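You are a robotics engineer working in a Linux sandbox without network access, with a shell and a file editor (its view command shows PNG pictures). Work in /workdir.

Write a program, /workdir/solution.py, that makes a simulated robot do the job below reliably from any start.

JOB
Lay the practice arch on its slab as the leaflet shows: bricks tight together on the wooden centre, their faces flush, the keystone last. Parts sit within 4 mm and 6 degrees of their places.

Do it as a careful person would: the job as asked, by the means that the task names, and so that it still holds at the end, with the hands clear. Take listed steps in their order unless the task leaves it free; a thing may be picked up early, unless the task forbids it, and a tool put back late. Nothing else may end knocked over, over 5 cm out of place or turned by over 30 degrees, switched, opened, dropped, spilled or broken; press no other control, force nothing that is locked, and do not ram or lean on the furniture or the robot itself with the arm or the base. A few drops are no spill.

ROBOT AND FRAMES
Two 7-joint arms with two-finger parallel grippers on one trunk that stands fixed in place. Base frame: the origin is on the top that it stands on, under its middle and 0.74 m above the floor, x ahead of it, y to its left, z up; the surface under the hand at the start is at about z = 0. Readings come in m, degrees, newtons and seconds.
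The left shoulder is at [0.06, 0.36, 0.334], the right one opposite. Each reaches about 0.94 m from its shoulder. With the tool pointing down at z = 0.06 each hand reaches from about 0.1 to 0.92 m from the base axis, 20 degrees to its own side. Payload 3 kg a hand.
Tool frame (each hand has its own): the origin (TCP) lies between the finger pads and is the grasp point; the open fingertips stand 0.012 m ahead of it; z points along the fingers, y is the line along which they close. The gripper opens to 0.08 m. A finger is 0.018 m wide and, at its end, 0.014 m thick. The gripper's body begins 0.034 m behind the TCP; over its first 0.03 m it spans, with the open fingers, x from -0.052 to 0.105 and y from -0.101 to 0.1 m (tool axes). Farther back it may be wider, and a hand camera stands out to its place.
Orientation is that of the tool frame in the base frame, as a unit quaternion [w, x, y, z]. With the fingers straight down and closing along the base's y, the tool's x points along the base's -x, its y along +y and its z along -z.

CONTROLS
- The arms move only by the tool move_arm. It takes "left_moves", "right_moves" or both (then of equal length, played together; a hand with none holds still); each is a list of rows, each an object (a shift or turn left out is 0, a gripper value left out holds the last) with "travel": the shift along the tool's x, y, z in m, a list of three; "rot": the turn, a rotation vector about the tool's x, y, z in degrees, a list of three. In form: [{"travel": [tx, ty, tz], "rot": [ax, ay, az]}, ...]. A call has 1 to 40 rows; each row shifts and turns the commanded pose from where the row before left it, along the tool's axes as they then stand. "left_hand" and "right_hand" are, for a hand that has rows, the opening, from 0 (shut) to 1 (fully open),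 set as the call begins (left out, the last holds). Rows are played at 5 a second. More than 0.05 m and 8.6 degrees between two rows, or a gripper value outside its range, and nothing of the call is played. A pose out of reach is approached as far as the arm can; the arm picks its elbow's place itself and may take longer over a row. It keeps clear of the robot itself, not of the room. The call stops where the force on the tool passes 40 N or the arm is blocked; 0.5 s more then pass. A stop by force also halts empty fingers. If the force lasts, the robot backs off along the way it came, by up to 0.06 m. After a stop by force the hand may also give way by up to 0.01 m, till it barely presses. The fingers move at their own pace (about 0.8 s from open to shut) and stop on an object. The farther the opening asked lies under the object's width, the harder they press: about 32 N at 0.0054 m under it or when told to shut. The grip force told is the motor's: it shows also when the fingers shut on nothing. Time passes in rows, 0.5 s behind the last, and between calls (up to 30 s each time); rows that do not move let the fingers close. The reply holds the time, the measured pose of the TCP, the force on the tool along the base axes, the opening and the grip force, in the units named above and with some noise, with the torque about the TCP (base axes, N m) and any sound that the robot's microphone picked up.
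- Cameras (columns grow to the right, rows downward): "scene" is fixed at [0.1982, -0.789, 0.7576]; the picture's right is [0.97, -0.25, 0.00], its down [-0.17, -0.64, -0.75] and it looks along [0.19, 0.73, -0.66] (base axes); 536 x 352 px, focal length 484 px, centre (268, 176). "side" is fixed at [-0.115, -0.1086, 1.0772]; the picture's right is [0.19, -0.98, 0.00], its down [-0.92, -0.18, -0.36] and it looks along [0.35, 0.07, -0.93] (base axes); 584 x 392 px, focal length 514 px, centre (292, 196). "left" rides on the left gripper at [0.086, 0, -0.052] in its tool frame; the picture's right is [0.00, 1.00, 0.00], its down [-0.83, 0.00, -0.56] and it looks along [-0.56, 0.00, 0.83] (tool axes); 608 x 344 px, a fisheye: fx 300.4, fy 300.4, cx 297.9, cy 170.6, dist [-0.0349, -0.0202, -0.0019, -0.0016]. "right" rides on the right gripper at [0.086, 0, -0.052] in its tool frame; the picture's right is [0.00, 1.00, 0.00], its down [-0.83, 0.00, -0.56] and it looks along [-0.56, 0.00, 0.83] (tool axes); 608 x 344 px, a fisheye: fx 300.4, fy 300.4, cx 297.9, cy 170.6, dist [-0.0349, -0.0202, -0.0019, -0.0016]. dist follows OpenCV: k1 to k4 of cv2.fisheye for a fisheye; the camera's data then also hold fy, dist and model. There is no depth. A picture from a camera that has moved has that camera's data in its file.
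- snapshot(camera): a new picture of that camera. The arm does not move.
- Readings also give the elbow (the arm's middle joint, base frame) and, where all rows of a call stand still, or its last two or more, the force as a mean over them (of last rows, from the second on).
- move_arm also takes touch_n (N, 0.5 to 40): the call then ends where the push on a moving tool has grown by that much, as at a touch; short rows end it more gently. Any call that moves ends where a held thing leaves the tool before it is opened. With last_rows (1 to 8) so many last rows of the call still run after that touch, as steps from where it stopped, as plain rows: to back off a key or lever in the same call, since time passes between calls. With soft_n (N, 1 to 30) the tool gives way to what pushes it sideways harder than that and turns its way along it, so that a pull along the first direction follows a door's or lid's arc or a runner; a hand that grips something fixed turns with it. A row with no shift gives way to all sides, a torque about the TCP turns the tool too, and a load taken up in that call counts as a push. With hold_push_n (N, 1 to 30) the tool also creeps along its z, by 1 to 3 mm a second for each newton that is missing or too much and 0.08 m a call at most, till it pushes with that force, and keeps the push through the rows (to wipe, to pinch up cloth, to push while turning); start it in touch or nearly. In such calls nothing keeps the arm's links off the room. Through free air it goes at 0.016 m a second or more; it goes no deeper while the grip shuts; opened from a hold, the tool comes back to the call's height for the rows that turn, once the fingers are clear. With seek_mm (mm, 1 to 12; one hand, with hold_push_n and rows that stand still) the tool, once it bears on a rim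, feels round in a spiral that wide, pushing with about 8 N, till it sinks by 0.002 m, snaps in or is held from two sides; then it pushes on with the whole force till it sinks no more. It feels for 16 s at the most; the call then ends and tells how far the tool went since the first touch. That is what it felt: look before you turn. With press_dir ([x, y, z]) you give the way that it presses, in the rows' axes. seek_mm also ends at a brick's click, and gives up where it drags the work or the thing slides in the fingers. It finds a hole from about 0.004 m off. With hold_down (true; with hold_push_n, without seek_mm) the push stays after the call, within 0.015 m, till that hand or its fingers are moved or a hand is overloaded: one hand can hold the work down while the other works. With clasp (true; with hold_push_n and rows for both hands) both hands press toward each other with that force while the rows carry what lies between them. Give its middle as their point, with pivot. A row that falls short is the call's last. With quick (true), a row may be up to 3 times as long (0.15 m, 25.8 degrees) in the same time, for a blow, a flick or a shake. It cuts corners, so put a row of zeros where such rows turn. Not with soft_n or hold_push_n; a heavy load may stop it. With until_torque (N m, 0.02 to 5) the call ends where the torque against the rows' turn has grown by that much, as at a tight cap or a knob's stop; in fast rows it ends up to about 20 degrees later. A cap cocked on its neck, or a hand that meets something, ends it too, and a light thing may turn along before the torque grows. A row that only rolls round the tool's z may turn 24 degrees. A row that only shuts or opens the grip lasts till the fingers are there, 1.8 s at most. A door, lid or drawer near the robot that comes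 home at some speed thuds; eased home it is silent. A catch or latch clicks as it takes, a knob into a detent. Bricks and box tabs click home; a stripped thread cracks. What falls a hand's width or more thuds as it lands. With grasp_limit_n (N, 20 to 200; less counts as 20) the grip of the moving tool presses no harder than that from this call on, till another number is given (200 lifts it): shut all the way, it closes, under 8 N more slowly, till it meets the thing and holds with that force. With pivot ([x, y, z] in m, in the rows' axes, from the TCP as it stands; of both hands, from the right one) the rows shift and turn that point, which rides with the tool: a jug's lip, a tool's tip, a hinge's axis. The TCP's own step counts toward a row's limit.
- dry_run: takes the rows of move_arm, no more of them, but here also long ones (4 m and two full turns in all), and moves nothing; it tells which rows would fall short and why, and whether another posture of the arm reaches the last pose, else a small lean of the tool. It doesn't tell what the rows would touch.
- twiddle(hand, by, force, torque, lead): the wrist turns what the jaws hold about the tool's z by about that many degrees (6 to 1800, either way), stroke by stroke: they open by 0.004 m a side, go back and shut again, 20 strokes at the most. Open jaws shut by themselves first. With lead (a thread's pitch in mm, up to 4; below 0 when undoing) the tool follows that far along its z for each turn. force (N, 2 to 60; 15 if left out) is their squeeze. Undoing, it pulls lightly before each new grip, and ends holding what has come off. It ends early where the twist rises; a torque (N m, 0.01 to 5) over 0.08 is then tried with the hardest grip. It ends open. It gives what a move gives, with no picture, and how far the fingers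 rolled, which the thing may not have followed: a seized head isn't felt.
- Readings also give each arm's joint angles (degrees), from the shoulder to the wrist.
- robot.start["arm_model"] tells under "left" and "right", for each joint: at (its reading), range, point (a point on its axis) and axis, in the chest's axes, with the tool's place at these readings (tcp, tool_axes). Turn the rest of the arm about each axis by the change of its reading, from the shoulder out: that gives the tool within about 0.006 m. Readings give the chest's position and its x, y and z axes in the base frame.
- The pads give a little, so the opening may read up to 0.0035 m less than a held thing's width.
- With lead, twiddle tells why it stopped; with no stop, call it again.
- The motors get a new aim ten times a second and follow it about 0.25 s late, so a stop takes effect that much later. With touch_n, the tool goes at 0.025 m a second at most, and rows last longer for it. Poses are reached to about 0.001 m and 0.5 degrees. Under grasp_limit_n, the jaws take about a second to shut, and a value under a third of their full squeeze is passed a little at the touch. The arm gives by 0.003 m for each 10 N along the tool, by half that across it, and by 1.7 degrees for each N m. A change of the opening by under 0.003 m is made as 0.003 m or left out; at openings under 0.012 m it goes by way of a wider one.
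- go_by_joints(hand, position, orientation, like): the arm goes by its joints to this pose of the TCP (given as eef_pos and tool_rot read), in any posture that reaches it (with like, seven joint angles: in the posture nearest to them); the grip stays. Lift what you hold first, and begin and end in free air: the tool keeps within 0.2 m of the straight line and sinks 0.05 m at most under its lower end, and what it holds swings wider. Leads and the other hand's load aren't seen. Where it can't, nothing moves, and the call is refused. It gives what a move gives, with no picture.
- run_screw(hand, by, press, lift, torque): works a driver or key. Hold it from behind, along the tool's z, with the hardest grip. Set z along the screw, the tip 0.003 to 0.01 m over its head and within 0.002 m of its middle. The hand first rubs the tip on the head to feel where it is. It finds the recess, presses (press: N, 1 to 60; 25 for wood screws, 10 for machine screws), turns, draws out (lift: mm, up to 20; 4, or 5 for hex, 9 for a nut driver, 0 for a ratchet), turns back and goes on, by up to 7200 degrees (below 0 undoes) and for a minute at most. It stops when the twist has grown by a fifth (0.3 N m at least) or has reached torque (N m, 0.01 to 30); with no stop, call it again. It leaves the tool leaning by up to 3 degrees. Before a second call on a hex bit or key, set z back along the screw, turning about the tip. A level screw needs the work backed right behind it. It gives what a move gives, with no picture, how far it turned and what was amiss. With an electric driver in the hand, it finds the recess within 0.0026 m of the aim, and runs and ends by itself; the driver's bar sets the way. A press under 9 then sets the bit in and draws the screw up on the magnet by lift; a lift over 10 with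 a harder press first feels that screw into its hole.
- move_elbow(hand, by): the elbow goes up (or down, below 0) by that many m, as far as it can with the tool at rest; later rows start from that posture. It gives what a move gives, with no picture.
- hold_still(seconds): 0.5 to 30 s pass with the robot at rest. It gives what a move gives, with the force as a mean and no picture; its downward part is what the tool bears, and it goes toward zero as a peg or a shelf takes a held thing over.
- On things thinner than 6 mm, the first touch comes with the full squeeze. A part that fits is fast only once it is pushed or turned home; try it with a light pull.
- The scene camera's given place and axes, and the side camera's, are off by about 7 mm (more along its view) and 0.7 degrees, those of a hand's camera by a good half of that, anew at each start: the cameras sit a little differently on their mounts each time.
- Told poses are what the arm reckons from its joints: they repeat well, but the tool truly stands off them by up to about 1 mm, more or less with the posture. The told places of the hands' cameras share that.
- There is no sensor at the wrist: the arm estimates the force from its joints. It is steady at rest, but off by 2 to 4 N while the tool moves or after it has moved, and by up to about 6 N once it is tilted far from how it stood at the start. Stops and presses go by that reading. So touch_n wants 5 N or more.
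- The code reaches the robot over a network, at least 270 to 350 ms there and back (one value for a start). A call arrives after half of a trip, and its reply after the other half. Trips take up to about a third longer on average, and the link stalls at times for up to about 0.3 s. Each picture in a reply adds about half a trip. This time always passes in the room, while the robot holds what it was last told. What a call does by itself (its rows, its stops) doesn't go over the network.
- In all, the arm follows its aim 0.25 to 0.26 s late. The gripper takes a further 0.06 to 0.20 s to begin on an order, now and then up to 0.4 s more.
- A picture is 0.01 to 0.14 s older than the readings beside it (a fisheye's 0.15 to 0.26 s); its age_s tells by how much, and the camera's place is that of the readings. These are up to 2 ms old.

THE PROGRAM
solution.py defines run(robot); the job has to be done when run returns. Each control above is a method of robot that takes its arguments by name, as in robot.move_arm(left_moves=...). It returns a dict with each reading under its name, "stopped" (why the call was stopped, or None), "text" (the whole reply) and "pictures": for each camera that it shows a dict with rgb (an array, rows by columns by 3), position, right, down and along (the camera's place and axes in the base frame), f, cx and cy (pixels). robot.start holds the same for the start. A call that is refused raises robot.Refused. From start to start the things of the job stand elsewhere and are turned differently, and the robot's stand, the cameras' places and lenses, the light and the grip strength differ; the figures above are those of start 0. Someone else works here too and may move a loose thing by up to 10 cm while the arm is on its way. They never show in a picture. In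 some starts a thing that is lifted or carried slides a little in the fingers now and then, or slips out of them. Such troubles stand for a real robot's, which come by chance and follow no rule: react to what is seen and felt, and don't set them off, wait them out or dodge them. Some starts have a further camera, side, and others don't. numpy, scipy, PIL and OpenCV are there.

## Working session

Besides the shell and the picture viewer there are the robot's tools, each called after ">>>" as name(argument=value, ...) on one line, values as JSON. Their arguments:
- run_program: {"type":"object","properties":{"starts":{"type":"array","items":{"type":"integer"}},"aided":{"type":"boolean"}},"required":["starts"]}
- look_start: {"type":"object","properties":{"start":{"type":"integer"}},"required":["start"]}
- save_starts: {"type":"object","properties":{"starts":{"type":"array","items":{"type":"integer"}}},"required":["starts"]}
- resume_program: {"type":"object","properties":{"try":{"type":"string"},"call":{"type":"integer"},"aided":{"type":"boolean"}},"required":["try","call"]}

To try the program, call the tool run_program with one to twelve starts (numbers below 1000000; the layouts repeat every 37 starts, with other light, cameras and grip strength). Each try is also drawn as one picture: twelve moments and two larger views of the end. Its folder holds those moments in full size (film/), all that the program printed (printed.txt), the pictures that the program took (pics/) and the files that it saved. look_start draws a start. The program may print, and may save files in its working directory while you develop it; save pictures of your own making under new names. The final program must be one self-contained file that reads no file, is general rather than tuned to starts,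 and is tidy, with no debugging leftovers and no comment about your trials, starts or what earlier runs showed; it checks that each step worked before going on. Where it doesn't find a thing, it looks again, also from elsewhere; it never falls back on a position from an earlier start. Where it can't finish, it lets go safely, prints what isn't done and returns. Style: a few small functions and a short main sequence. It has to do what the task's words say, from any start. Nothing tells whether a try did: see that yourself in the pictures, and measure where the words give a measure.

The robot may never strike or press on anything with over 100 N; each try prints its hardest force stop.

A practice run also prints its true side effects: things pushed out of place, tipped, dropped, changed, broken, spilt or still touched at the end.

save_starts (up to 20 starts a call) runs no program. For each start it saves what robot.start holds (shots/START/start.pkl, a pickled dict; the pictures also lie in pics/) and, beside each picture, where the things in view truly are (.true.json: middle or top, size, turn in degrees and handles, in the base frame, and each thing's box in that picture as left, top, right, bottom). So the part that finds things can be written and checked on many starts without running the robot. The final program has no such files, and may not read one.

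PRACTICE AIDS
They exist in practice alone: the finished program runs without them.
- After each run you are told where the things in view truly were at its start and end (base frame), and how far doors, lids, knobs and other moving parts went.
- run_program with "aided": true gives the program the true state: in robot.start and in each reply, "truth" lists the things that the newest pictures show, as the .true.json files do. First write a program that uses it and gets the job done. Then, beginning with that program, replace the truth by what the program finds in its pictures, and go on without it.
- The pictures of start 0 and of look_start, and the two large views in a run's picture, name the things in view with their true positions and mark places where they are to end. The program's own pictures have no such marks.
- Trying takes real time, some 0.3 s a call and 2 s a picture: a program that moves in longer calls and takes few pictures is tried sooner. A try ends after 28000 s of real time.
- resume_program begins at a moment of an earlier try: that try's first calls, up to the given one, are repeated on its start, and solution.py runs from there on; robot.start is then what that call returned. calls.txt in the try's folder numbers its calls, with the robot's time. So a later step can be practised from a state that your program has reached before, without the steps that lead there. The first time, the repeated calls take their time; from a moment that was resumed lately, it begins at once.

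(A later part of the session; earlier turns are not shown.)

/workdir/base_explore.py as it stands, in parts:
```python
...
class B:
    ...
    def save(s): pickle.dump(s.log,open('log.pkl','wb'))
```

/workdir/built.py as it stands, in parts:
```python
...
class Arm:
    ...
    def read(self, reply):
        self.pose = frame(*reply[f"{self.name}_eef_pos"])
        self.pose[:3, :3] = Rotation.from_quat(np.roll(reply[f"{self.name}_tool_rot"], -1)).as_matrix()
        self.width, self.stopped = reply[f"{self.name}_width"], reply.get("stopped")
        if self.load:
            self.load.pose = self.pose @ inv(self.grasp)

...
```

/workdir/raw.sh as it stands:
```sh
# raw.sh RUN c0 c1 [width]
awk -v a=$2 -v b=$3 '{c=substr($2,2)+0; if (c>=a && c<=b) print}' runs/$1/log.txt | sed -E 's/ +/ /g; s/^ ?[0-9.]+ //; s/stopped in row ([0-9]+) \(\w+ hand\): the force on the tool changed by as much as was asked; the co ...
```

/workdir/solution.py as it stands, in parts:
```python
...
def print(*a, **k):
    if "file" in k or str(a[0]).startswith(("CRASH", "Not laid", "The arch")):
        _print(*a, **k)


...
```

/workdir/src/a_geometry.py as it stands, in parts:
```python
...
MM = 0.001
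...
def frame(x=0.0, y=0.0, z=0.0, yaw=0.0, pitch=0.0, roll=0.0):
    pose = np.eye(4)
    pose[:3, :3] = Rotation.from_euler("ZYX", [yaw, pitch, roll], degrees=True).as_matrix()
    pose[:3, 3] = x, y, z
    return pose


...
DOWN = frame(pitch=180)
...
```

View /workdir/runs/015_start13/film.png

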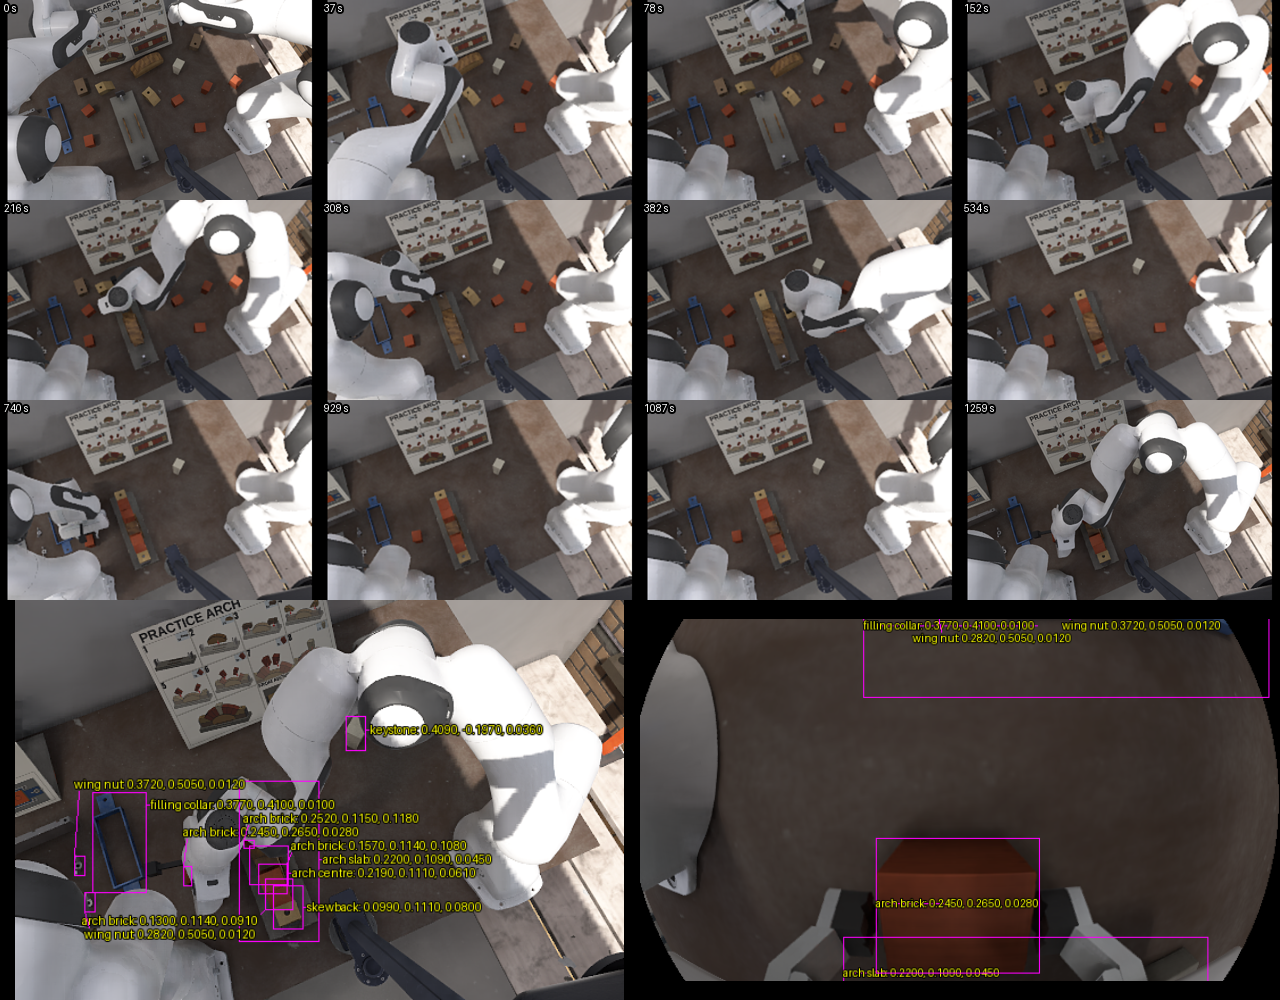

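```bash
cd /workdir && grep -h "dry:" runs/015_start2/log.txt | sed -E 's/ +/ /g' | cut -c1-330 | tail -8; echo; grep -h "dry:" runs/015_start17/log.txt | sed -E 's/ +/ /g' | cut -c1-330 | tail -3; echo; sh raw.sh 015_start17 0 13 250; sh raw.sh 015_start20 253 266 260 | grep -v dry; sh raw.sh 015_start13 410 417 200;  head -14 runs/015_start17/calls.txt | cut -c1-200
```

```text
 541.9 c249 v52 dry: left hand would fall short: row 7, 8, 9, 17, 18, 19, 20 (row 7: the arm would meet the robot's body; short by 0.015 m and 0.0 degrees; no clear posture reaches the last pose from here; it does with the tool turned by [-30.0, 0.0, 0.0] degrees about the base ax
 541.9 c250 v52 dry: left hand would fall short: row 6, 7, 8 (row 6: the arm would meet the robot's body; short by 0.01 m and 0.0 degrees; another posture of the arm reaches the last pose)
 541.9 c251 v52 dry: right hand would fall short: row 8, 9, 10, 11, 12 (row 8: the arm is stretched; short by 0.033 m and 1.0 degrees; another posture of the arm reaches the last pose)
 541.9 c252 v52 dry: right hand would fall short: row 8, 9, 10, 11, 12 (row 8: the arm is stretched; short by 0.069 m and 10.0 degrees; another posture of the arm reaches the last pose)
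 649.5 c279 v57 dry: left hand would fall short: row 7, 8, 9, 10, 12, 17, 20 (row 7: the arm would meet the robot's body; short by 0.014 m and 0.0 degrees; no clear posture reaches the last pose from here; it does with the tool turned by [-30.0, 0.0, 0.0] degrees about the base ax
 649.5 c280 v57 dry: left hand would fall short: row 6, 7, 8 (row 6: the arm would meet the robot's body; short by 0.02 m and 0.0 degrees; another posture of the arm reaches the last pose)
 649.5 c281 v57 dry: right hand would fall short: row 8, 9, 10, 11, 12 (row 8: the arm is stretched; short by 0.115 m and 4.0 degrees; another posture of the arm reaches the last pose)
 649.5 c282 v57 dry: right hand would fall short: row 8, 9, 10, 11, 12 (row 8: the arm is stretched; short by 0.15 m and 21.0 degrees; another posture of the arm reaches the last pose)

 462.6 c210 v42 dry: left hand would fall short: row 9, 10, 11, 20, 21, 22, 23 (row 9: the arm would meet the robot's body; short by 0.021 m and 0.0 degrees; no clear posture reaches the last pose from here; it does with the tool turned by [-15.0, 0.0, 0.0] degrees about the base 
 462.6 c211 v42 dry: right hand would fall short: row 8, 10, 11, 12 (row 8: the arm would meet the other arm; short by 0.006 m and 0.0 degrees; another posture of the arm reaches the last pose)
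 462.6 c212 v42 dry: right hand would fall short: row 8, 10, 11, 12, 13, 14, 15, 16, 17, 18, 19, 20, 21, 22, 23 (row 8: the arm would meet the other arm; short by 0.01 m and 2.0 degrees; another posture of the arm reaches the last pose)

c0 v-1 PLAN none
c5 v-1 STOP right stopped in row 4 (right hand): the force on the tool passed its limit at 40 N (the readings are from after the stop); the commanded pose is now the measured one [-4.2, -1.8, 2.2] w 0.08 []
c5 v-1 TROUBLE the right arm was held up on its way
c7 v-1 PLAN none
c11 v-1 STOP right stopped in row 4 (right hand): the force on the tool passed its limit at 40 N (the readings are from after the stop); the commanded pose is now the measured one [-0.8, -1.2, -0.7] w 0.08 []
c11 v-1 TROUBLE the right arm was held up on its way
c13 v-1 PLAN none
c254 v42 PLAN right skewback [0.146 -0.492 0. ] -> [0.344 -0.309 0.061] ('skewback', -1) cost 27.8 grasp [10. 0. 33.] lean/pitch [0. 40.] x AXISy rest 0 skew 0
c258 v43 refit skewback (-0.4 -0.4 0.3 | -0.0 -0.0 -0.6) rating 0.88 n1 [0.83 0.95] [70. 93.] z 0.3
c259 v43 mv right F [-0.5, -3.1, 0.1] w 0.0538 0.1 q [-51 1 13 173 -31 46 -4] 
c261 v44 refit skewback (-0.1 0.2 0.1 | 0.0 -0.0 0.0) rating 0.85 n1 [0.81 0.9 ] [139. 186.] z 0.5
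c262 v44 mv right F [-1.6, -2.7, 0.7] w 0.0538 0.0 q [-53 9 8 173 -44 40 3] 
c263 v44 mv right F [-1.1, -2.3, 0.6] w 0.046 39.1 q [-53 9 8 173 -44 40 3] 
c264 v44 TROUBLE the skewback did not come up
c412 v85 refit brick (-1.8 1.5 0.4 | -0.0 0.0 -0.0) rating 0.81 n1 [0.88 0.84] [30. 26.] z -0.2
c413 v85 mv right F [-1.1, -2.0, -1.7] w 0.0539 0.1 q [33 43 35 115 -75 14 -132] 
c415 v86 refit brick (0.0 -0.2 0.3 | 0.0 0.0 0.0) rating 0.84 n1 [0.91 0.83] [45. 52.] z 0.1
c416 v86 STOP right stopped in row 8 (right hand): the arm was blocked (forearm on something outside); the commanded pose is now the measured one [-0.9, -1.7, -2.2] w 0.0539 []
c416 v86 TROUBLE the hand touched something on its way to the brick
1 1.1 s move_arm
2 2.4 s move_arm
3 5.9 s move_arm
4 8.4 s go_by_joints
5 10.1 s move_arm
6 11.5 s move_arm
7 13.0 s move_arm
8 14.0 s move_arm
9 15.1 s move_arm
10 16.1 s go_by_joints
11 17.9 s move_arm
12 19.4 s move_arm
13 20.9 s move_arm
14 22.0 s move_arm
```

```bash
cd /workdir && python - <<'P'
import pickle,numpy as np
s=pickle.load(open('shots/0/start.pkl','rb'))
print(s.keys())
import pprint
m=s['arm_model']
print(m.keys())
for k,v in m['left'].items(): print(k,v)
s=pickle.load(open('shots/17/start.pkl','rb'))
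print({k:v for k,v in s.items() if 'eef' in k or 'joint' in k or 'elbow' in k or 'chest' in k})
P
python - <<'P'
from PIL import Image
im=Image.open('/workdir/runs/015_start17/film.png'); print(im.size)
import os; print(sorted(os.listdir('/workdir/runs/015_start17/film')))
P
```

```text
dict_keys(['stopped', 'text', 'time', 'left_eef_pos', 'left_tool_rot', 'left_wrist_force', 'left_moment', 'left_width', 'left_grasp_force', 'left_joint angles', 'left_elbow', 'right_eef_pos', 'right_tool_rot', 'right_wrist_force', 'right_moment', 'right_width', 'right_grasp_force', 'right_joint angles', 'right_elbow', 'chest position', 'chest axes', 'pictures', 'arm_model'])
dict_keys(['left', 'right'])
at [35.67, 9.09, -5.88, 119.39, 1.18, 51.59, 29.17]
range [[-164.0, 164.0], [-99.0, 99.0], [-164.0, 164.0], [6.0, 174.0], [-164.0, 164.0], [-33.0, 179.0], [-209.0, 119.0]]
point [[0.06, 0.36, 0.0], [0.06, 0.36, 0.0], [0.1006, 0.3309, 0.3121], [0.1713, 0.2905, 0.2991], [0.4781, 0.1176, 0.1251], [0.4781, 0.1176, 0.1251], [0.5549, 0.0748, 0.0181]]
axis [[0.0, 0.0, -1.0], [0.5831, 0.8124, 0.0], [-0.1283, 0.0921, -0.9874], [0.4978, 0.8671, 0.0162], [-0.6844, 0.3813, 0.6214], [0.4867, 0.8736, 0.0], [0.0002, -0.0001, 1.0]]
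slides [False, False, False, False, False, False, False]
tcp [0.5549, 0.0748, -0.0819]
tool_axes [[-1.0, -0.0007, 0.0002], [-0.0007, 1.0, 0.0001], [-0.0002, 0.0001, -1.0]]
{'left_eef_pos': [0.5064, 0.4241, 0.2957], 'left_joint angles': [-9.0, -14.0, 0.7, 139.9, 0.3, 54.2, -8.4], 'left_elbow': [0.0638, 0.3599, 0.6608], 'right_eef_pos': [0.6427, -0.0206, 0.3042], 'right_joint angles': [25.5, 23.6, 5.6, 90.3, -2.4, 66.2, 31.7], 'right_elbow': [0.2381, -0.2659, 0.5911], 'chest position': [-0.0002, -0.0002, 0.3341], 'chest axes': [[1.0, -0.0002, 0.0], [0.0002, 1.0, 0.0], [0.0, 0.0, 1.0]]}
(1280, 1000)
['00_0s.png', '01_23s.png', '02_46s.png', '03_72s.png', '04_97s.png', '05_152s.png', '06_182s.png', '07_228s.png', '08_284s.png', '09_358s.png', '10_461s.png', '11_588s.png']
```

View /workdir/runs/015_start17/film.png

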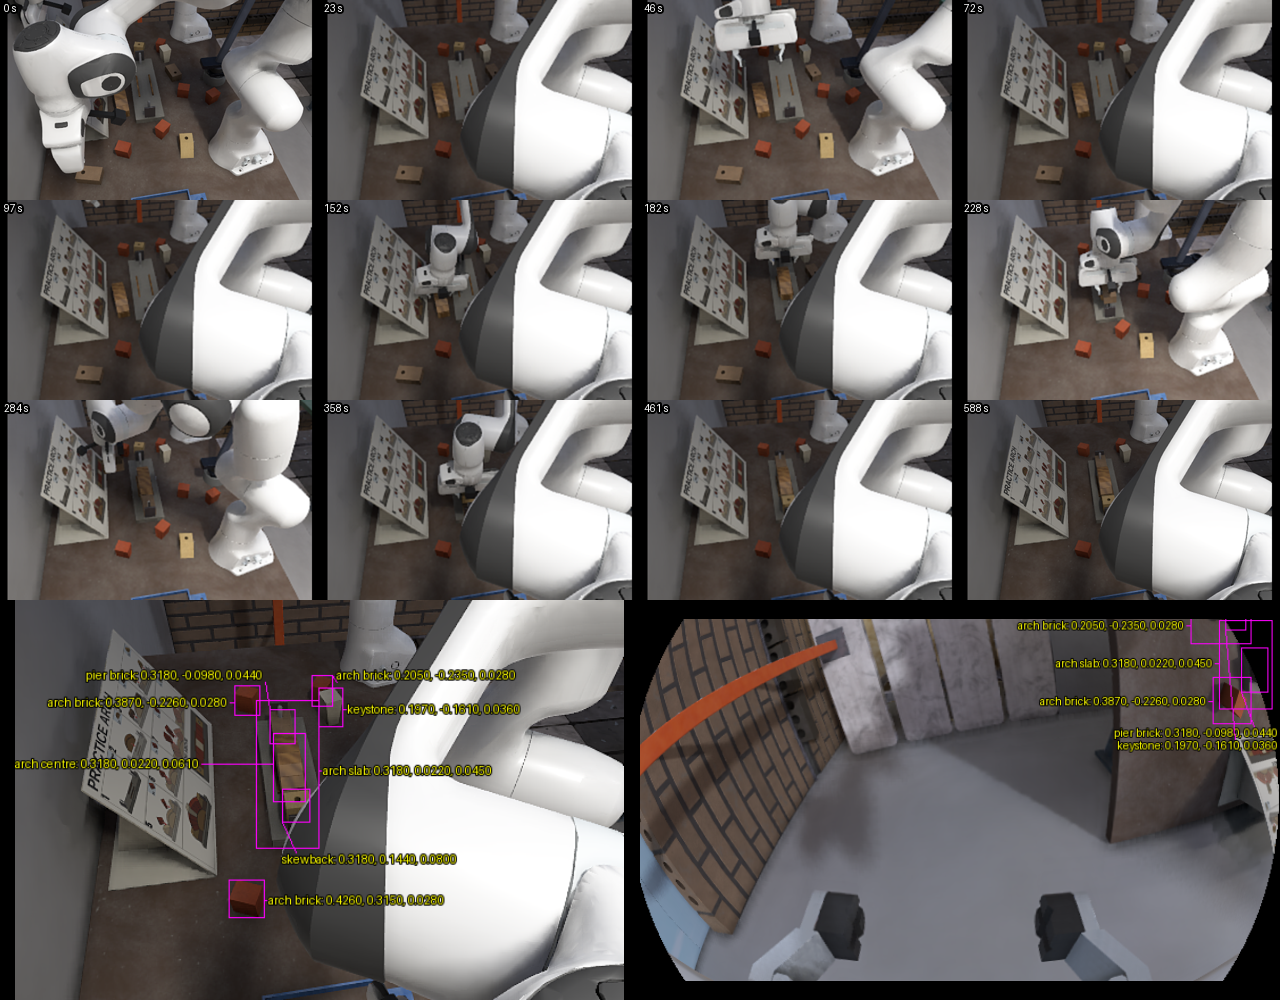

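```bash
cd /workdir && python - <<'P'
import pickle,numpy as np,json,glob
for n in range(37):
    s=pickle.load(open(f'shots/{n}/start.pkl','rb'))
    f=glob.glob(f'shots/{n}/pics/*scene*.true.json')+glob.glob(f'shots/{n}/pics/*side*.true.json')
    lf=set()
    for g in f:
        T=json.load(open(g)); T=T['things'] if isinstance(T,dict) else T
        lf|={tuple(np.round(t['centre'][:2],2)) for t in T if t['name']=='leaflet'}
    print(n,np.round(s['left_eef_pos'],2),np.round(s['right_eef_pos'],2),[tuple(map(float,x)) for x in lf], np.round(s['arm_model']['left']['point'][0],3))
P
```

```text
0 [0.56 0.07 0.25] [ 0.56 -0.37  0.33] [(0.62, 0.01)] [0.06 0.36 0.  ]
1 [0.59 0.17 0.28] [ 0.51 -0.28  0.28] [(0.63, -0.03)] [0.06 0.36 0.  ]
2 [0.51 0.28 0.28] [ 0.51 -0.23  0.31] [(0.63, 0.08)] [0.06 0.36 0.  ]
3 [ 0.6  -0.1   0.31] [ 0.07 -0.78  0.26] [(0.62, -0.46)] [0.06 0.36 0.  ]
4 [0.58 0.15 0.25] [ 0.57 -0.26  0.35] [(0.65, -0.22)] [0.06 0.36 0.  ]
5 [0.53 0.08 0.31] [ 0.46 -0.32  0.3 ] [(0.62, -0.09)] [0.06 0.36 0.  ]
6 [0.54 0.15 0.27] [ 0.44 -0.35  0.34] [(0.62, 0.02)] [0.06 0.36 0.  ]
7 [0.57 0.11 0.25] [ 0.61 -0.31  0.29] [(0.64, -0.02)] [0.06 0.36 0.  ]
8 [0.55 0.12 0.25] [ 0.57 -0.3   0.31] [(0.64, 0.06)] [0.06 0.36 0.  ]
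9 [0.48 0.29 0.29] [ 0.55 -0.16  0.31] [(0.64, 0.05)] [0.06 0.36 0.  ]
10 [0.56 0.01 0.3 ] [ 0.53 -0.4   0.32] [(0.65, -0.0)] [0.06 0.36 0.  ]
11 [0.5  0.27 0.28] [ 0.52 -0.26  0.35] [(0.65, -0.02)] [0.06 0.36 0.  ]
12 [0.56 0.1  0.35] [ 0.5  -0.35  0.31] [(0.64, -0.02)] [0.06 0.36 0.  ]
13 [0.55 0.18 0.28] [ 0.46 -0.26  0.31] [(0.65, -0.02)] [0.06 0.36 0.  ]
14 [0.66 0.13 0.26] [ 0.5  -0.3   0.32] [(0.64, -0.02)] [0.06 0.36 0.  ]
15 [0.54 0.16 0.3 ] [ 0.49 -0.24  0.3 ] [(0.64, 0.06)] [0.06 0.36 0.  ]
16 [0.53 0.23 0.31] [ 0.66 -0.21  0.27] [(0.65, 0.01)] [0.06 0.36 0.  ]
17 [0.51 0.42 0.3 ] [ 0.64 -0.02  0.3 ] [(0.57, 0.03)] [0.06 0.36 0.  ]
18 [0.58 0.04 0.29] [ 0.49 -0.31  0.31] [(0.62, -0.01)] [0.06 0.36 0.  ]
19 [0.61 0.1  0.34] [ 0.41 -0.33  0.31] [(0.64, -0.07)] [0.06 0.36 0.  ]
20 [ 0.56 -0.06  0.31] [ 0.42 -0.49  0.3 ] [(0.62, -0.2)] [0.06 0.36 0.  ]
21 [0.49 0.18 0.29] [ 0.53 -0.25  0.25] [(0.64, 0.07)] [0.06 0.36 0.  ]
22 [0.5  0.45 0.29] [0.49 0.   0.32] [(0.57, 0.15)] [0.06 0.36 0.  ]
23 [ 0.55 -0.01  0.32] [ 0.07 -0.78  0.28] [(0.64, 0.22)] [0.06 0.36 0.  ]
24 [0.63 0.19 0.25] [ 0.56 -0.31  0.29] [(0.64, 0.0)] [0.06 0.36 0.  ]
25 [ 0.64 -0.03  0.27] [ 0.35 -0.42  0.32] [(0.64, -0.22)] [0.06 0.36 0.  ]
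26 [0.62 0.11 0.34] [ 0.55 -0.38  0.31] [(0.65, -0.03)] [0.06 0.36 0.  ]
27 [ 0.6  -0.01  0.29] [ 0.41 -0.51  0.36] [(0.62, -0.29)] [0.06 0.36 0.  ]
28 [0.55 0.09 0.33] [ 0.48 -0.4   0.35] [(0.64, 0.08)] [0.06 0.36 0.  ]
29 [0.64 0.15 0.29] [ 0.51 -0.39  0.29] [(0.63, -0.16)] [0.06 0.36 0.  ]
30 [0.62 0.31 0.35] [ 0.52 -0.12  0.35] [(0.64, 0.0)] [0.06 0.36 0.  ]
31 [0.58 0.12 0.35] [ 0.57 -0.37  0.33] [(0.64, 0.02)] [0.06 0.36 0.  ]
32 [0.51 0.32 0.25] [ 0.56 -0.09  0.31] [(0.64, -0.02)] [0.06 0.36 0.  ]
33 [ 0.54 -0.04  0.32] [ 0.37 -0.47  0.27] [(0.62, -0.14)] [0.06 0.36 0.  ]
34 [0.65 0.26 0.29] [ 0.62 -0.28  0.27] [(0.63, -0.05)] [0.06 0.36 0.  ]
35 [0.59 0.34 0.28] [ 0.57 -0.17  0.35] [(0.64, 0.08)] [0.06 0.36 0.  ]
36 [0.53 0.41 0.33] [ 0.59 -0.05  0.31] [(0.64, 0.08)] [0.06 0.36 0.  ]
```

```bash
cd /workdir && cat > kin.py <<'P'
import numpy as np, pickle, glob
from numpy.linalg import norm
from scipy.spatial.transform import Rotation as R
unit=lambda v: v/(norm(v,axis=-1,keepdims=True)+1e-12)
M=pickle.load(open('/workdir/shots/0/start.pkl','rb'))['arm_model']
def fk(side,q):
    m=M[side]; T=np.eye(4); P=[];A=[]
    for p,a,q0,qq in zip(np.array(m['point']),np.array(m['axis']),m['at'],q):
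        P.append(T[:3,:3]@p+T[:3,3]+(0,0,.334)); A.append(T[:3,:3]@a)
        r=R.from_rotvec(unit(a)*np.radians(qq-q0)).as_matrix(); S=np.eye(4); S[:3,:3]=r; S[:3,3]=p-r@p; T=T@S
    t=np.eye(4); t[:3,:3]=np.array(m['tool_axes']).T; t[:3,3]=m['tcp']; t=T@t; t[2,3]+=.334
    return t,np.array(P),np.array(A)
def swivel(P):
    S,E,W=P[1],P[3],P[5]; n=unit(W-S); side=unit(np.cross((0,0,1),n)); up=np.cross(n,side)
    return np.degrees(np.arctan2((E-S)@side,(E-S)@up))
if __name__=='__main__':
    for s in('left','right'):
        t,P,A=fk(s,[0,0,0,90,0,90,0]); print(t.round(3));print(P.round(4));print(A.round(3))
    D=[]
    for f in sorted(glob.glob('runs/015*/log.pkl')):
        for v in pickle.load(open(f,'rb'))['views']:
            h=v['hand']; q=v['reading'][h+'_joint angles']; t,P,A=fk(h,q)
            D.append([h=='left',*q,swivel(P),*t[:3,3],np.degrees(np.arccos(-t[2,2])),norm(t[:3,3]-v['reading'][h+'_eef_pos'])])
    D=np.array(D); np.save('v/D.npy',D); print(len(D),D[:,-1].max())
    low=D[D[:,11]<0.2]; print(np.percentile(low[:,8],[0,1,5,25,50,75,95,99,100]).round())
    np.set_printoptions(linewidth=150,suppress=True)
    o=low[np.argsort(-abs(low[:,8]))][:90:5]; print(np.c_[o[:,:9].round(),(o[:,9:12]*100).round(),o[:,12].round()].astype(int))
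P
python kin.py
```

```text
[[-1.     0.     0.     0.614]
 [ 0.     1.    -0.     0.36 ]
 [-0.    -0.    -1.     0.526]
 [ 0.     0.     0.     1.   ]]
[[0.06   0.36   0.334 ]
 [0.06   0.36   0.334 ]
 [0.06   0.36   0.6501]
 [0.1425 0.36   0.65  ]
 [0.5265 0.36   0.7326]
 [0.5265 0.36   0.7326]
 [0.6145 0.36   0.6256]]
[[ 0.  0. -1.]
 [-0.  1.  0.]
 [ 0.  0. -1.]
 [-0.  1.  0.]
 [-1. -0. -0.]
 [-0.  1. -0.]
 [-0.  0.  1.]]
[[-1.    -0.    -0.     0.614]
 [-0.     1.    -0.    -0.36 ]
 [ 0.    -0.    -1.     0.526]
 [ 0.     0.     0.     1.   ]]
[[ 0.06   -0.36    0.334 ]
 [ 0.06   -0.36    0.334 ]
 [ 0.06   -0.36    0.65  ]
 [ 0.1425 -0.36    0.6501]
 [ 0.5265 -0.36    0.7325]
 [ 0.5265 -0.36    0.7325]
 [ 0.6145 -0.36    0.6256]]
[[ 0.  0.  1.]
 [-0.  1.  0.]
 [ 0.  0.  1.]
 [ 0.  1. -0.]
 [ 1. -0. -0.]
 [ 0.  1. -0.]
 [-0. -0. -1.]]
816 0.0010852759030275747
[-55. -36. -24.  -9.   1.  12.  28.  42.  67.]
[[   0  -43  -67   91  163   51   59   81   67   35  -30   15   30]
 [   1  -64  -54   94  135   59   93  -11  -55   35   10   15   31]
 [   0  -83  -45   82  174   54   72  -46   45   21  -41   10   32]
 [   0 -120  -40   77  149   57   98    3   39   35  -48   20   45]
 [   1   42   64   41   77    1   46  -56   37   23  -38    8   37]
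 [   0 -140  -38  122  141   55   96   -6   32   35  -36    9   61]
 [   0   32   49   41   98  -20   48  -92  -30   27   27    9   16]
 [   1  -65   28   88  167  -30    0  -41   29   34    8   15   30]
 [   1  -11   33   60  119  -38   49 -109   28   46   -5   17    0]
 [   0  -19  -30   61  162   57   43  -98   27   35  -15   17   10]
 [   0   27   44   39  107  -40   43 -136  -26   34   20    7    0]
 [   0   24   38   43  108  -35   48 -139  -25   34   20   13    0]
 [   0   27   42   38  109  -60   46  -54  -24   37   19    8   16]
 [   1   32   35   45  127   12   36 -116   24   11  -16    8   32]
 [   0  -24  -29   56  170   16   36  -72   24   35  -28   15   17]
 [   1   22   39   39  115  -39   31   -5   23   35  -19    9    8]
 [   1   20   36   42  116  -36   34   -6   23   35  -19   12    8]
 [   0   32   36   40  127    2   18  -80  -23   19   20    8   24]]/workdir/kin.py:23: RuntimeWarning: invalid value encountered in arccos
  D.append([h=='left',*q,swivel(P),*t[:3,3],np.degrees(np.arccos(-t[2,2])),norm(t[:3,3]-v['reading'][h+'_eef_pos'])])
```

```bash
cd /workdir && cp -r src src_v3 && sh raw.sh 015_start2 92 112 170; cat > k2.py <<'P'

# ---------------------------------------------------------------- the arms' build

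# Postures are seven angles, signed as the right arm reads them.
LINKS = [  # each joint's place in the link before it, and the number of its axis
    ((0, 0, 0), 2), ((0, 0, 0), 1), ((0, 0, 0.316), 2), ((0.0825, 0, 0), 1), ((-0.0825, 0, 0.384), 2), ((0, 0, 0), 1),
    ((-0.088, 0, 0.207), 2),
]
BALLS = np.array([  # link, x, y, z and radius in mm of the balls that make up an arm
    (0, 0, 0, -290, 80), (0, 0, 0, -230, 70), (0, 0, 0, -170, 62), (0, 0, -10, -110, 60), (0, 0, -45, -55, 56), (0, 0, -72, 0, 58),
    (1, 0, 0, 0, 56), (1, 0, 72, 0, 58), (1, 0, 45, 55, 56), (1, 0, 10, 120, 60), (1, 0, 0, 190, 60),
    (2, 0, 0, -70, 60), (2, 82, 55, 0, 58), (3, 0, -55, 0, 58), (3, -82, 0, 90, 60),
    (4, 0, 0, -225, 58), (4, 0, 50, -175, 50), (4, 0, 85, -110, 36), (4, 0, 85, -55, 42), (4, 0, 75, 0, 56),
    (5, 0, 0, 0, 55), (5, -88, 20, 0, 56), (5, -88, 0, 60, 48),
    (6, 0, 0, -115, 47), (6, 0, 58, -130, 32), (6, 0, 72, -85, 34), (6, 0, -72, -85, 34), (6, 0, 82, -52, 21), (6, 0, -82, -52, 21),
    (6, 90, 0, -60, 22), (6, 0, 38, -10, 18), (6, 0, -38, -10, 18),
])
RADII = BALLS[:, 4] * MM
BASE, FOREARM, WRIST = slice(0, 11), slice(11, 23), slice(17, None)
TRUNK = 0.03
SWINGS = np.radians([0, 8, -8, 18, -18, 30, -30, 45, -45, 60, -60])


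def chain(shoulder, postures):
    """The frames of the seven links; the last is the tool's."""
    frames = [frame(*shoulder)]
    for (offset, axis), angle in zip(LINKS, np.moveaxis(np.radians(postures), -1, 0)):
        link, i, j = np.zeros((*angle.shape, 4, 4)) + frame(*offset), (axis + 1) % 3, (axis + 2) % 3
        link[..., i, i], link[..., i, j], link[..., j, i], link[..., j, j] = np.cos(angle), -np.sin(angle), np.sin(angle), np.cos(angle)
        frames.append(frames[-1] @ link)
    return np.stack(frames[1:], -3)


def balls(shoulder, postures):
    frames = chain(shoulder, postures)[..., BALLS[:, 0], :3, :]
    return np.einsum("...ij,...j->...i", frames[..., :3], BALLS[:, 1:4] * MM) + frames[..., 3]


def dot(a, b):
    return (a * b).sum(-1, keepdims=True)


@np.errstate(invalid="ignore")
def postures_at(shoulder, poses):
    """For each pose the elbow-up postures with the wrist swung round the tool by each of the SWINGS; NaN if out of reach."""
    x, y, z, place = np.moveaxis(poses[..., None, :3, :], -1, 0)
    hub = place - shoulder - 0.207 * z
    back = unit(dot(hub, z) * z - hub)
    back = np.cos(SWINGS)[:, None] * back + np.sin(SWINGS)[:, None] * np.cross(z, back)
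    wrist = hub + 0.088 * back
    reach, line = norm(wrist, axis=-1, keepdims=True), unit(wrist)
    upper, lower, kinks = np.hypot(0.316, 0.0825), np.hypot(0.384, 0.0825), np.arctan2(0.0825, [0.316, 0.384])
    elbow = np.arccos((reach ** 2 - upper ** 2 - lower ** 2) / (2 * upper * lower)) + kinks.sum()
    slant = np.arccos((reach ** 2 + lower ** 2 - upper ** 2) / (2 * reach * lower)) + kinks[1]
    bend = np.arctan2(-dot(line, back), dot(line, z)) - np.arccos(np.cos(slant) / np.hypot(dot(line, back), dot(line, z)))
    forearm = np.cos(bend) * z - np.sin(bend) * back
    inner = unit(dot(line, forearm) * forearm - line)
    hinge, upper_arm = np.cross(forearm, inner), np.cos(elbow) * forearm - np.sin(elbow) * inner
    twist = np.arctan2(-dot(np.cross(z, back), inner), dot(np.cross(z, back), hinge))
    sign = np.sign(np.cross(upper_arm, hinge)[..., 2:])
    turn = np.arctan2(sign * upper_arm[..., 1:2], sign * upper_arm[..., :1])
    roll = np.arctan(-hinge[..., 2:] / np.cross(hinge, upper_arm)[..., 2:])
    spin = np.arctan2(-dot(back, y), dot(back, x))
    return np.degrees(np.concatenate([turn, sign * np.arccos(upper_arm[..., 2:]), roll, elbow, twist, bend, spin], -1))
P
cat > t16.py <<'P'
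exec(open('src/a_geometry.py').read()); exec(open('k2.py').read())
import pickle,time
M=pickle.load(open('/workdir/shots/0/start.pkl','rb'))['arm_model']; print(M['right']['range'])
S=np.array([.06,-.36,.334]); np.set_printoptions(linewidth=150,suppress=True,precision=1)
q=np.array([33,43,35,115,-75,14,-132.]); import kin
print(abs(chain(S,q)[6]-kin.fk('right',q)[0]).max())
for q in (q,np.array([-53,9,8,173,-44,40,3.]),np.array([0,-20,0,130,0,60,0.])):
    T=chain(S,q)[6]; Q=postures_at(S,T); print(Q[[0,1,3,4,5,6,8,10]]); print(np.nanmax(abs(chain(S,Q)[:,6]-T),axis=(1,2))*1000)
P
python t16.py 2>&1 | grep -v Warn
```

```text
c95 v20 truth pier brick [0.229, -0.031, 0.156] 0.0 0
c95 v20 refit pier (0.2 -0.0 -0.1 | -0.3 -0.1 -0.0) rating 0.78 n1 [0.83 0.78] [77. 102.] z 139.2
c95 v20 refit slab (-1.0 -0.2 0.1 | 0.0 0.0 -0.1) rating 0.72 n1 [0.72 0.73] [108. 266.] z 0.8
c99 v21 truth pier brick [0.349, -0.152, 0.12] -90.0 1
c99 v21 refit pier (-0.1 0.0 0.1 | 0.7 0.3 0.1) rating 0.82 n1 [0.83 0.85] [77. 106.] z 103.8
c99 v21 refit slab (1.0 0.4 -0.1 | -0.0 0.0 0.0) rating 0.80 n1 [0. 0.91] [0. 61.] z 0.7
c99 v21 AIM pier (-1.1 -0.6 76.5 | 0.9 0.4 0.2)
c100 v21 mv left F [-0.9, 1.4, 0.6] w 0.0458 38.7 q [-80 -32 140 116 30 43 -50] 
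c102 v22 truth pier brick [0.35, -0.153, 0.112] -91.0 0
c102 v22 refit pier (-0.0 0.0 0.0 | -0.0 -0.0 -0.0) rating 0.79 n1 [0.8 0.81] [77. 106.] z 95.3
c102 v22 refit slab (-0.0 -0.0 0.0 | -0.0 0.0 -0.0) rating 0.80 n1 [0. 0.93] [0. 122.] z 0.7
c102 v22 AIM pier (0.6 0.1 68.0 | 0.0 0.0 -0.2)
c103 v22 STOP left touch r4 [1.2, 1.3, -1.4] w 0.0458 []
c103 v22 NOTE short pier [0.4 -0.1 57.2]
c104 v22 STOP left touch r2 [0.3, 2.1, -0.5] w 0.0458 []
c104 v22 NOTE short pier [-0. -0.2 56.2]
c105 v22 mv left F [-0.9, 0.7, 1.4] w 0.0458 39.6 q [-84 -40 145 115 38 37 -55] 
c105 v22 SEATED pier (0.2 0.0 1.0 | 0.0 0.1 -0.2)
c109 v23 truth pier brick [0.35, -0.153, 0.044] -91.0 0
c109 v23 refit slab (-0.3 0.0 -0.1 | -0.0 0.0 0.1) rating 0.81 n1 [0.75 0.87] [42. 110.] z 0.6
c109 v23 refit pier (0.2 -0.8 0.2 | 0.1 -0.1 -0.4) rating 0.58 n1 [0.62 0.59] [43. 85.] z 27.3
c109 v23 RELEASED pier (0.2 -0.5 0.3 | 0.1 -0.1 -0.6)
  T=chain(S,q)[6]; Q=postures_at(S,T); print(Q[[0,1,3,4,5,6,8,10]]); print(np.nanmax(abs(chain(S,Q)[:,6]-T),axis=(1,2))*1000)
[[-164.0, 164.0], [-99.0, 99.0], [-164.0, 164.0], [6.0, 174.0], [-164.0, 164.0], [-33.0, 179.0], [-209.0, 119.0]]
9.58023852781209e-05
[[  67.8   34.     5.3  123.1    0.    -1.4  172.5]
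 [  70.1   34.     4.4  122.9    9.7   -1.3  164.5]
 [  73.3   34.     2.9  122.2   21.8   -0.7  154.5]
 [  62.4   34.6    7.6  122.2  -21.8   -0.7 -169.5]
 [  78.3   34.3   -0.3  120.6   36.6    0.7  142.5]
 [  57.7   35.3   10.6  120.6  -36.6    0.7 -157.5]
 [  48.    37.5   19.1  117.6  -56.6    5.  -142.5]
 [   nan    nan    nan  113.8    nan    nan -127.5]]
[ 0.  0.  0.  0.  0.  0.  0.  0.  0. nan nan]
[[  31.5   19.7  -57.   175.7   -0.    30.9  -26.3]
 [  38.    23.7  -58.   175.5   12.2   31.4  -34.3]
 [  45.    29.3  -58.1  174.6   27.3   33.9  -44.3]
 [   3.2   11.4  -40.8  174.6  -27.3   33.9   -8.3]
 [  53.9   38.7  -58.5  172.9   45.1   40.6  -56.3]
 [ -57.9    9.2   12.4  172.9  -45.1   40.6    3.7]
 [-121.5   29.2   64.4  169.8  -68.    62.4   18.7]
 [   nan    nan    nan  166.     nan    nan   33.7]]
[ 0.  0.  0.  0.  0.  0.  0.  0.  0. nan nan]
[[  0.  -20.   -0.  130.   -0.   60.   -0. ]
 [-26.  -21.9  23.  129.8  10.4  60.8  -8. ]
 [-50.7 -28.7  43.5 129.   23.4  64.1 -18. ]
 [ 50.7 -28.7 -43.5 129.  -23.4  64.1  18. ]
 [-70.8 -42.3  56.3 127.4  39.5  72.5 -30. ]
 [ 70.8 -42.3 -56.3 127.4 -39.5  72.5  30. ]
 [ 92.3 -69.8 -58.7 124.3 -62.2  95.   45. ]
 [  nan   nan   nan 120.3   nan   nan  60. ]]
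[ 0.  0.  0.  0.  0.  0.  0.  0.  0. nan nan]
```

```bash
cd /workdir && cat > exp2.txt <<'P'

import pickle
LOW, HIGH = np.array([[-164, -99, -164, 6, -164, -33, -209], [164, 99, 164, 174, 164, 179, 119]])
PARK = np.array([45, 0, -102, 135, 0, 45, -45.])
def run(robot):
    rng = np.random.default_rng(int(robot.start["left_eef_pos"][0] * 1e4)); out = []
    SG = {"left": np.array([-1, 1, -1, 1, -1, 1, -1]), "right": np.ones(7)}
    SH = {"left": np.array([.06, .36, .334]), "right": np.array([.06, -.36, .334])}
    now = {h: np.array(robot.start[h + "_joint angles"]) * SG[h] for h in SG}; t = [0]
    def go(h, q, tag):
        T = chain(SH[h], q)[6]; q0 = now[h]
        try:
            r = robot.go_by_joints(hand=h, position=T[:3, 3].tolist(), orientation=np.roll(Rotation.from_matrix(T[:3, :3]).as_quat(), 1).tolist(), like=(q * SG[h]).tolist())
            now[h] = np.array(r[h + "_joint angles"]) * SG[h]
            out.append(dict(h=h, tag=tag, q0=q0, q=q, got=now[h], dt=r["time"] - t[0], stopped=r["stopped"], text=r["text"], err=norm(np.array(r[h + "_eef_pos"]) - T[:3, 3]), other=now["left" if h == "right" else "right"])); t[0] = r["time"]
            return True
        except robot.Refused as e:
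            out.append(dict(h=h, tag=tag, q0=q0, q=q, got=None, text=str(e), other=now["left" if h == "right" else "right"]))
    for h in SG:
        robot.move_arm(**{h + "_moves": [{"travel": [0, 0, -0.03]}] * 3})
        q = now[h]; go(h, np.array([q[0], -10, 0, 130, 0, 60, q[6]]), "retract")
    for h in SG: go(h, PARK * SG[h], "park")
    for h in SG:
        o = "left" if h == "right" else "right"; side = 1 if h == "left" else -1
        fixed = balls(SH[o], now[o]); n = 0
        while n < 60:
            cat = n % 3
            c = [SH[h], SH[o], np.zeros(3)][cat]; a = np.radians(rng.uniform(-80, 80) + [0, 45 * side, 0][cat]); r = rng.uniform(.08, .25)
            if cat == 1 and not -10 < np.degrees(a) * side < 100: continue
            T = frame(c[0] + r * np.cos(a), c[1] + r * np.sin(a), rng.uniform(.1, .2), yaw=rng.uniform(0, 360)) @ frame(pitch=rng.uniform(0, 40)) @ frame(yaw=rng.uniform(0, 360)) @ DOWN
            q = postures_at(SH[h], T)[rng.integers(9)] * SG[h]; q[6] = (q[6] + 225) % 360 - 225
            if not ((q > LOW + 3) & (q < HIGH - 3)).all() or abs(q[0]) > 130 or abs(q[1]) > 70: continue
            q = q * SG[h]; B = balls(SH[h], q)
            own = (norm(B[WRIST, None] - B[BASE], axis=-1) - RADII[WRIST, None] - RADII[BASE]).min()
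            oth = (norm(B[11:, None] - fixed, axis=-1) - RADII[11:, None] - RADII).min()
            tr = (norm(B[11:, :2], axis=-1) - RADII[11:] - TRUNK).min()
            g = [own, oth, tr]
            if not -.025 < g[cat] < .05 or np.argmin(g) != cat or (B[11:, 2] - RADII[11:]).min() < .07: continue
            n += 1
            w = T[:3, 3] - .15 * T[:3, 2] - SH[h]
            carry = np.array([np.clip(np.degrees(np.arctan2(w[1], w[0])) * -side, -70, 60) * -side, -10, 0, 130, 0, 60, q[6]])
            if not go(h, carry, "carry"):
                for s in (3, 2, 1): go(h, now[h] + (carry - now[h]) / s, "part")
            for s in (2, 1): go(h, now[h] + (q - now[h]) / s, "half" if s == 2 else "test")
            out[-1]["g"] = g
        for s in (3, 2, 1): go(h, now[h] + (PARK * SG[h] - now[h]) / s, "park")
    pickle.dump(out, open("out.pkl", "wb"))
P
cat src/a_geometry.py k2.py exp2.txt > solution.py
```

```text
(no output)
```

>>> run_program(starts=[3,23], aided=true)

```text
start 3: the program ran to its end; ended at 947 s after 372 calls; force stops 2, the hardest at 59 N; side effects: none; picture: runs/016_start3/film.png
truly, at the start (base frame, m): arch slab middle [0.349, -0.433, 0.045], turned -91.0 degrees; arch centre middle [0.472, -0.532, 0.034], turned 97.0 degrees; pier brick middle [0.471, -0.177, 0.017], turned 150.0 degrees; skewback middle [0.321, -0.123, 0.019], turned -69.0 degrees; pier brick middle [0.101, -0.693, 0.017], turned -108.0 degrees; skewback middle [0.437, -0.68, 0.019], turned 15.0 degrees; arch brick middle [0.191, -0.27, 0.028], turned 69.0 degrees; arch brick middle [0.208, -0.409, 0.028], turned 149.0 degrees; arch brick middle [0.138, -0.156, 0.028], turned 23.0 degrees; arch brick middle [0.216, -0.649,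 0.028], turned 177.0 degrees; arch brick middle [0.325, -0.836, 0.028], turned 47.0 degrees; arch brick middle [0.14, -0.506, 0.028], turned 160.0 degrees; keystone middle [0.412, -0.762, 0.036], turned 164.0 degrees; filling collar middle [0.377, 0.01, 0.01], turned 0.0 degrees; leaflet middle [0.625, -0.459, 0.133], turned -90.0 degrees; wing nut middle [0.372, 0.105, 0.012], turned -10.0 degrees
truly, at the end (base frame, m): arch slab middle [0.349, -0.433, 0.045], turned -91.0 degrees; arch centre middle [0.472, -0.532, 0.034], turned 97.0 degrees; pier brick middle [0.471, -0.177, 0.017], turned 150.0 degrees; skewback middle [0.321, -0.123, 0.019], turned -69.0 degrees; pier brick middle [0.101, -0.693, 0.017], turned -108.0 degrees; skewback middle [0.437, -0.68, 0.019], turned 15.0 degrees; arch brick middle [0.191, -0.27, 0.028], turned 69.0 degrees; arch brick middle [0.208, -0.409, 0.028], turned 149.0 degrees; arch brick middle [0.104, -0.184, 0.016], turned 47.0 degrees; arch brick middle [0.216, -0.649, 0.028], turned 177.0 degrees; arch brick middle [0.325, -0.836, 0.028], turned 47.0 degrees; arch brick middle [0.14, -0.506, 0.028], turned 160.0 degrees; keystone middle [0.412, -0.762, 0.036], turned 164.0 degrees; cell cover middle [0.372, 0.618, 0.02], turned -89.0 degrees; cell cover middle [0.464, 0.615, 0.02], turned -93.0 degrees; slotted block middle [0.272, 0.575, 0.008], turned -90.0 degrees

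start 23: the program ran to its end; ended at 912 s after 372 calls; force stops 24, the hardest at 57 N; side effects: mould divider3 tipped; mould nut1 was pushed out of place; mould base was pushed out of place; mould divider3 was pushed out of place; picture: runs/016_start23/film.png
truly, at the start (base frame, m): arch slab middle [0.362, -0.525, 0.045], turned -90.0 degrees; arch centre middle [0.18, -0.524, 0.034], turned 47.0 degrees; pier brick middle [0.445, -0.287, 0.017], turned -163.0 degrees; skewback middle [0.228, -0.187, 0.019], turned -151.0 degrees; pier brick middle [0.139, -0.837, 0.017], turned 98.0 degrees; skewback middle [0.473, -0.857, 0.019], turned 164.0 degrees; arch brick middle [0.475, -0.447, 0.028], turned -98.0 degrees; arch brick middle [0.237, -0.4, 0.028], turned -81.0 degrees; arch brick middle [0.396, -0.202, 0.028], turned -7.0 degrees; arch brick middle [0.486, -0.723, 0.028], turned 69.0 degrees; arch brick middle [0.164, -0.66, 0.028], turned 178.0 degrees; arch brick middle [0.408, -0.76, 0.028], turned -173.0 degrees; keystone middle [0.242, -0.706, 0.036], turned -148.0 degrees; mould wall middle [0.467, 0.09, 0.025], turned 92.0 degrees; leaflet middle [0.641, 0.215, 0.133], turned -90.0 degrees; wing nut middle [0.372, 0.005, 0.012], turned -10.0 degrees
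truly, at the end (base frame, m): arch slab middle [0.374, -0.609, 0.045], turned -91.0 degrees; arch centre middle [0.18, -0.524, 0.034], turned 47.0 degrees; pier brick middle [0.445, -0.287, 0.017], turned -163.0 degrees; skewback middle [0.228, -0.187, 0.019], turned -151.0 degrees; pier brick middle [0.139, -0.837, 0.017], turned 98.0 degrees; skewback middle [0.473, -0.857, 0.019], turned 164.0 degrees; arch brick middle [0.475, -0.447, 0.028], turned -98.0 degrees; arch brick middle [0.237, -0.4, 0.028], turned -81.0 degrees; arch brick middle [0.396, -0.202, 0.028], turned -7.0 degrees; arch brick middle [0.486, -0.723, 0.028], turned 69.0 degrees; arch brick middle [0.164, -0.66, 0.028], turned 178.0 degrees; arch brick middle [0.413, -0.805, 0.028], turned 179.0 degrees; keystone middle [0.242, -0.706, 0.036], turned -148.0 degrees; cell cover middle [0.464, 0.515, 0.02], turned -93.0 degrees; cell cover middle [0.372, 0.518, 0.02], turned -89.0 degrees; divider middle [0.252, 0.543, 0.031], turned -89.0 degrees
```

```bash
cd /workdir; python - <<'P'
import pickle,numpy as np,re,collections
np.set_printoptions(linewidth=160,suppress=True,precision=1)
O=[o for s in (3,23) for o in pickle.load(open(f'runs/016_start{s}/out.pkl','rb'))]
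print(collections.Counter((o['tag'],re.sub(r'[\d.]+','#',o['text'])[:170]) for o in O if o['got'] is None))
ok=[o for o in O if o['got'] is not None and not o['stopped']]
print(ok[0]['text'][:300])
for tag in('retract','park','carry','half','test'):
    e=np.array([abs(o['got']-o['q']).max() for o in ok if o['tag']==tag]); d=np.array([o['dt'] for o in ok if o['tag']==tag]); r=np.array([o['err'] for o in ok if o['tag']==tag])*1000
    print(tag,len(e),'joint err',np.percentile(e,[50,75,90,97,100]),'dt',np.percentile(d,[0,50,90,100]),'pos',np.percentile(r,[50,90,100]))
x=np.array([(abs(o['got']-o['q0']).max(),o['dt']) for o in ok]); print(np.polyfit(*x.T,1)*100)
for cat in range(3):
    L=sorted((round(o['g'][cat]*1000),'R' if o['got'] is None else 'S' if o['stopped'] else '.' if abs(o['got']-o['q']).max()<3 else 'd') for o in O if 'g' in o and np.argmin(o['g'])==cat)
    print(cat,' '.join(f'{a}{b}' for a,b in L))
print(collections.Counter(re.sub(r'[\d.]+','#',o['stopped'])[:90] for o in O if o.get('stopped')))
for o in ok:
    if o['tag']=='park' and abs(abs(o['q'][0])-45)<.1: print(o['h'],o['got'])
P
```

```text
Counter({('test', 'it found no way there; nothing moved'): 61})
time: 4.2
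left_eef_pos: [0.4439, 0.0589, 0.3321]
left_tool_rot: [0.003, -0.031, 1.0, 0.0]
left_wrist_force: [1.0, -0.5, 1.4]
left_moment: [0.08, 0.14, -0.09]
left_width: 0.0801
left_grasp_force: 0.0
left_joint angles: [35.1, -10.2, 2.9, 130.2, 0.4, 59.8, 41.4]
left_elbow: [0.078, 0.3419, 0.66]
right
retract 4 joint err [3.  3.  3.1 3.2 3.2] dt [2.8 3.  3.9 4.2] pos [0.4 0.6 0.6]
park 12 joint err [ 9.1 15.3 18.1 19.9 20.7] dt [2.2 2.5 4.4 4.6] pos [0.5 1.2 1.4]
carry 229 joint err [1.8 2.6 3.8 4.9 5.4] dt [1.9 3.9 6.  8.5] pos [ 0.5  0.9 12.7]
half 234 joint err [ 1.2  2.5  4.2  8.2 18.7] dt [1.4 1.9 2.2 2.8] pos [0.6 0.9 1.2]
test 174 joint err [2.1 3.6 4.7 6.  6.6] dt [1.3 1.9 2.3 3.1] pos [0.5 0.9 1.2]
[  2.4 123.7]
0 -13R -8R -5d -4R -4d -3R -1R -1R 0d 1R 1d 1d 2d 3R 5R 6d 8d 9d 9d 10. 11. 12d 14d 14d 16d 20d 21d 21d 21d 22. 22d 23. 24d 24d 26. 27. 28. 29. 29. 29d 29d 29d 30. 30. 30d 31d 33. 33. 34d 35. 36. 37d 40. 40. 40d 42. 42. 42. 42d 42d 43. 43d 43d 44. 44. 44. 45. 45. 45. 45d 45d 46S 46d 46d 48d 49. 49. 49R 49d 50.
1 -24R -24R -23R -23R -22R -21R -20R -19R -18R -17R -15R -15R -14R -11R -11R -9R -8R -7R -6R -6R -6R -4R -4R -4R -3R -3R -1. 0. 0R 1R 2R 3R 4R 6d 8R 8R 9R 10R 10R 11. 11R 11R 13R 16. 16R 18. 18S 20. 21. 21R 22R 22R 22R 24. 26. 27R 28. 29. 29. 31. 34. 34. 34. 35. 36. 37. 37. 38. 38. 39. 41. 41S 43. 43. 44. 45. 45. 45. 46d 50.
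2 -24. -22. -21. -20. -20. -19. -19R -17. -17. -17d -16. -15. -15d -14. -14. -14. -13. -13d -11. -11d -9. -9R -5. -5. -3. -3. -2. -2. 0. 0d 2. 3R 5. 5. 7R 10R 12R 12d 12d 13. 13. 13S 15. 16d 17. 19. 21. 21d 22. 22d 24. 24d 26. 26. 26S 29d 29d 29d 30d 30d 31. 32. 32d 34. 35. 36. 37. 38. 38. 38. 40. 40. 42d 42d 43. 43d 46. 48. 49. 49.
Counter({'stopped (left hand): the force on the tool passed its limit at # N (the readings are from ': 24, 'stopped (right hand): the force on the tool passed its limit at # N (the readings are from': 2})
right [ 26.7   0.4 -83.7 135.    0.9  45.1 -45.9]
right [ 29.   -1.  -85.9 135.1  -1.4  44.7 -43.8]
right [ 30.1   0.  -87.  135.   -0.2  45.  -44.7]
right [ 33.7  -0.1 -90.8 134.9   0.   45.1 -45.2]
```

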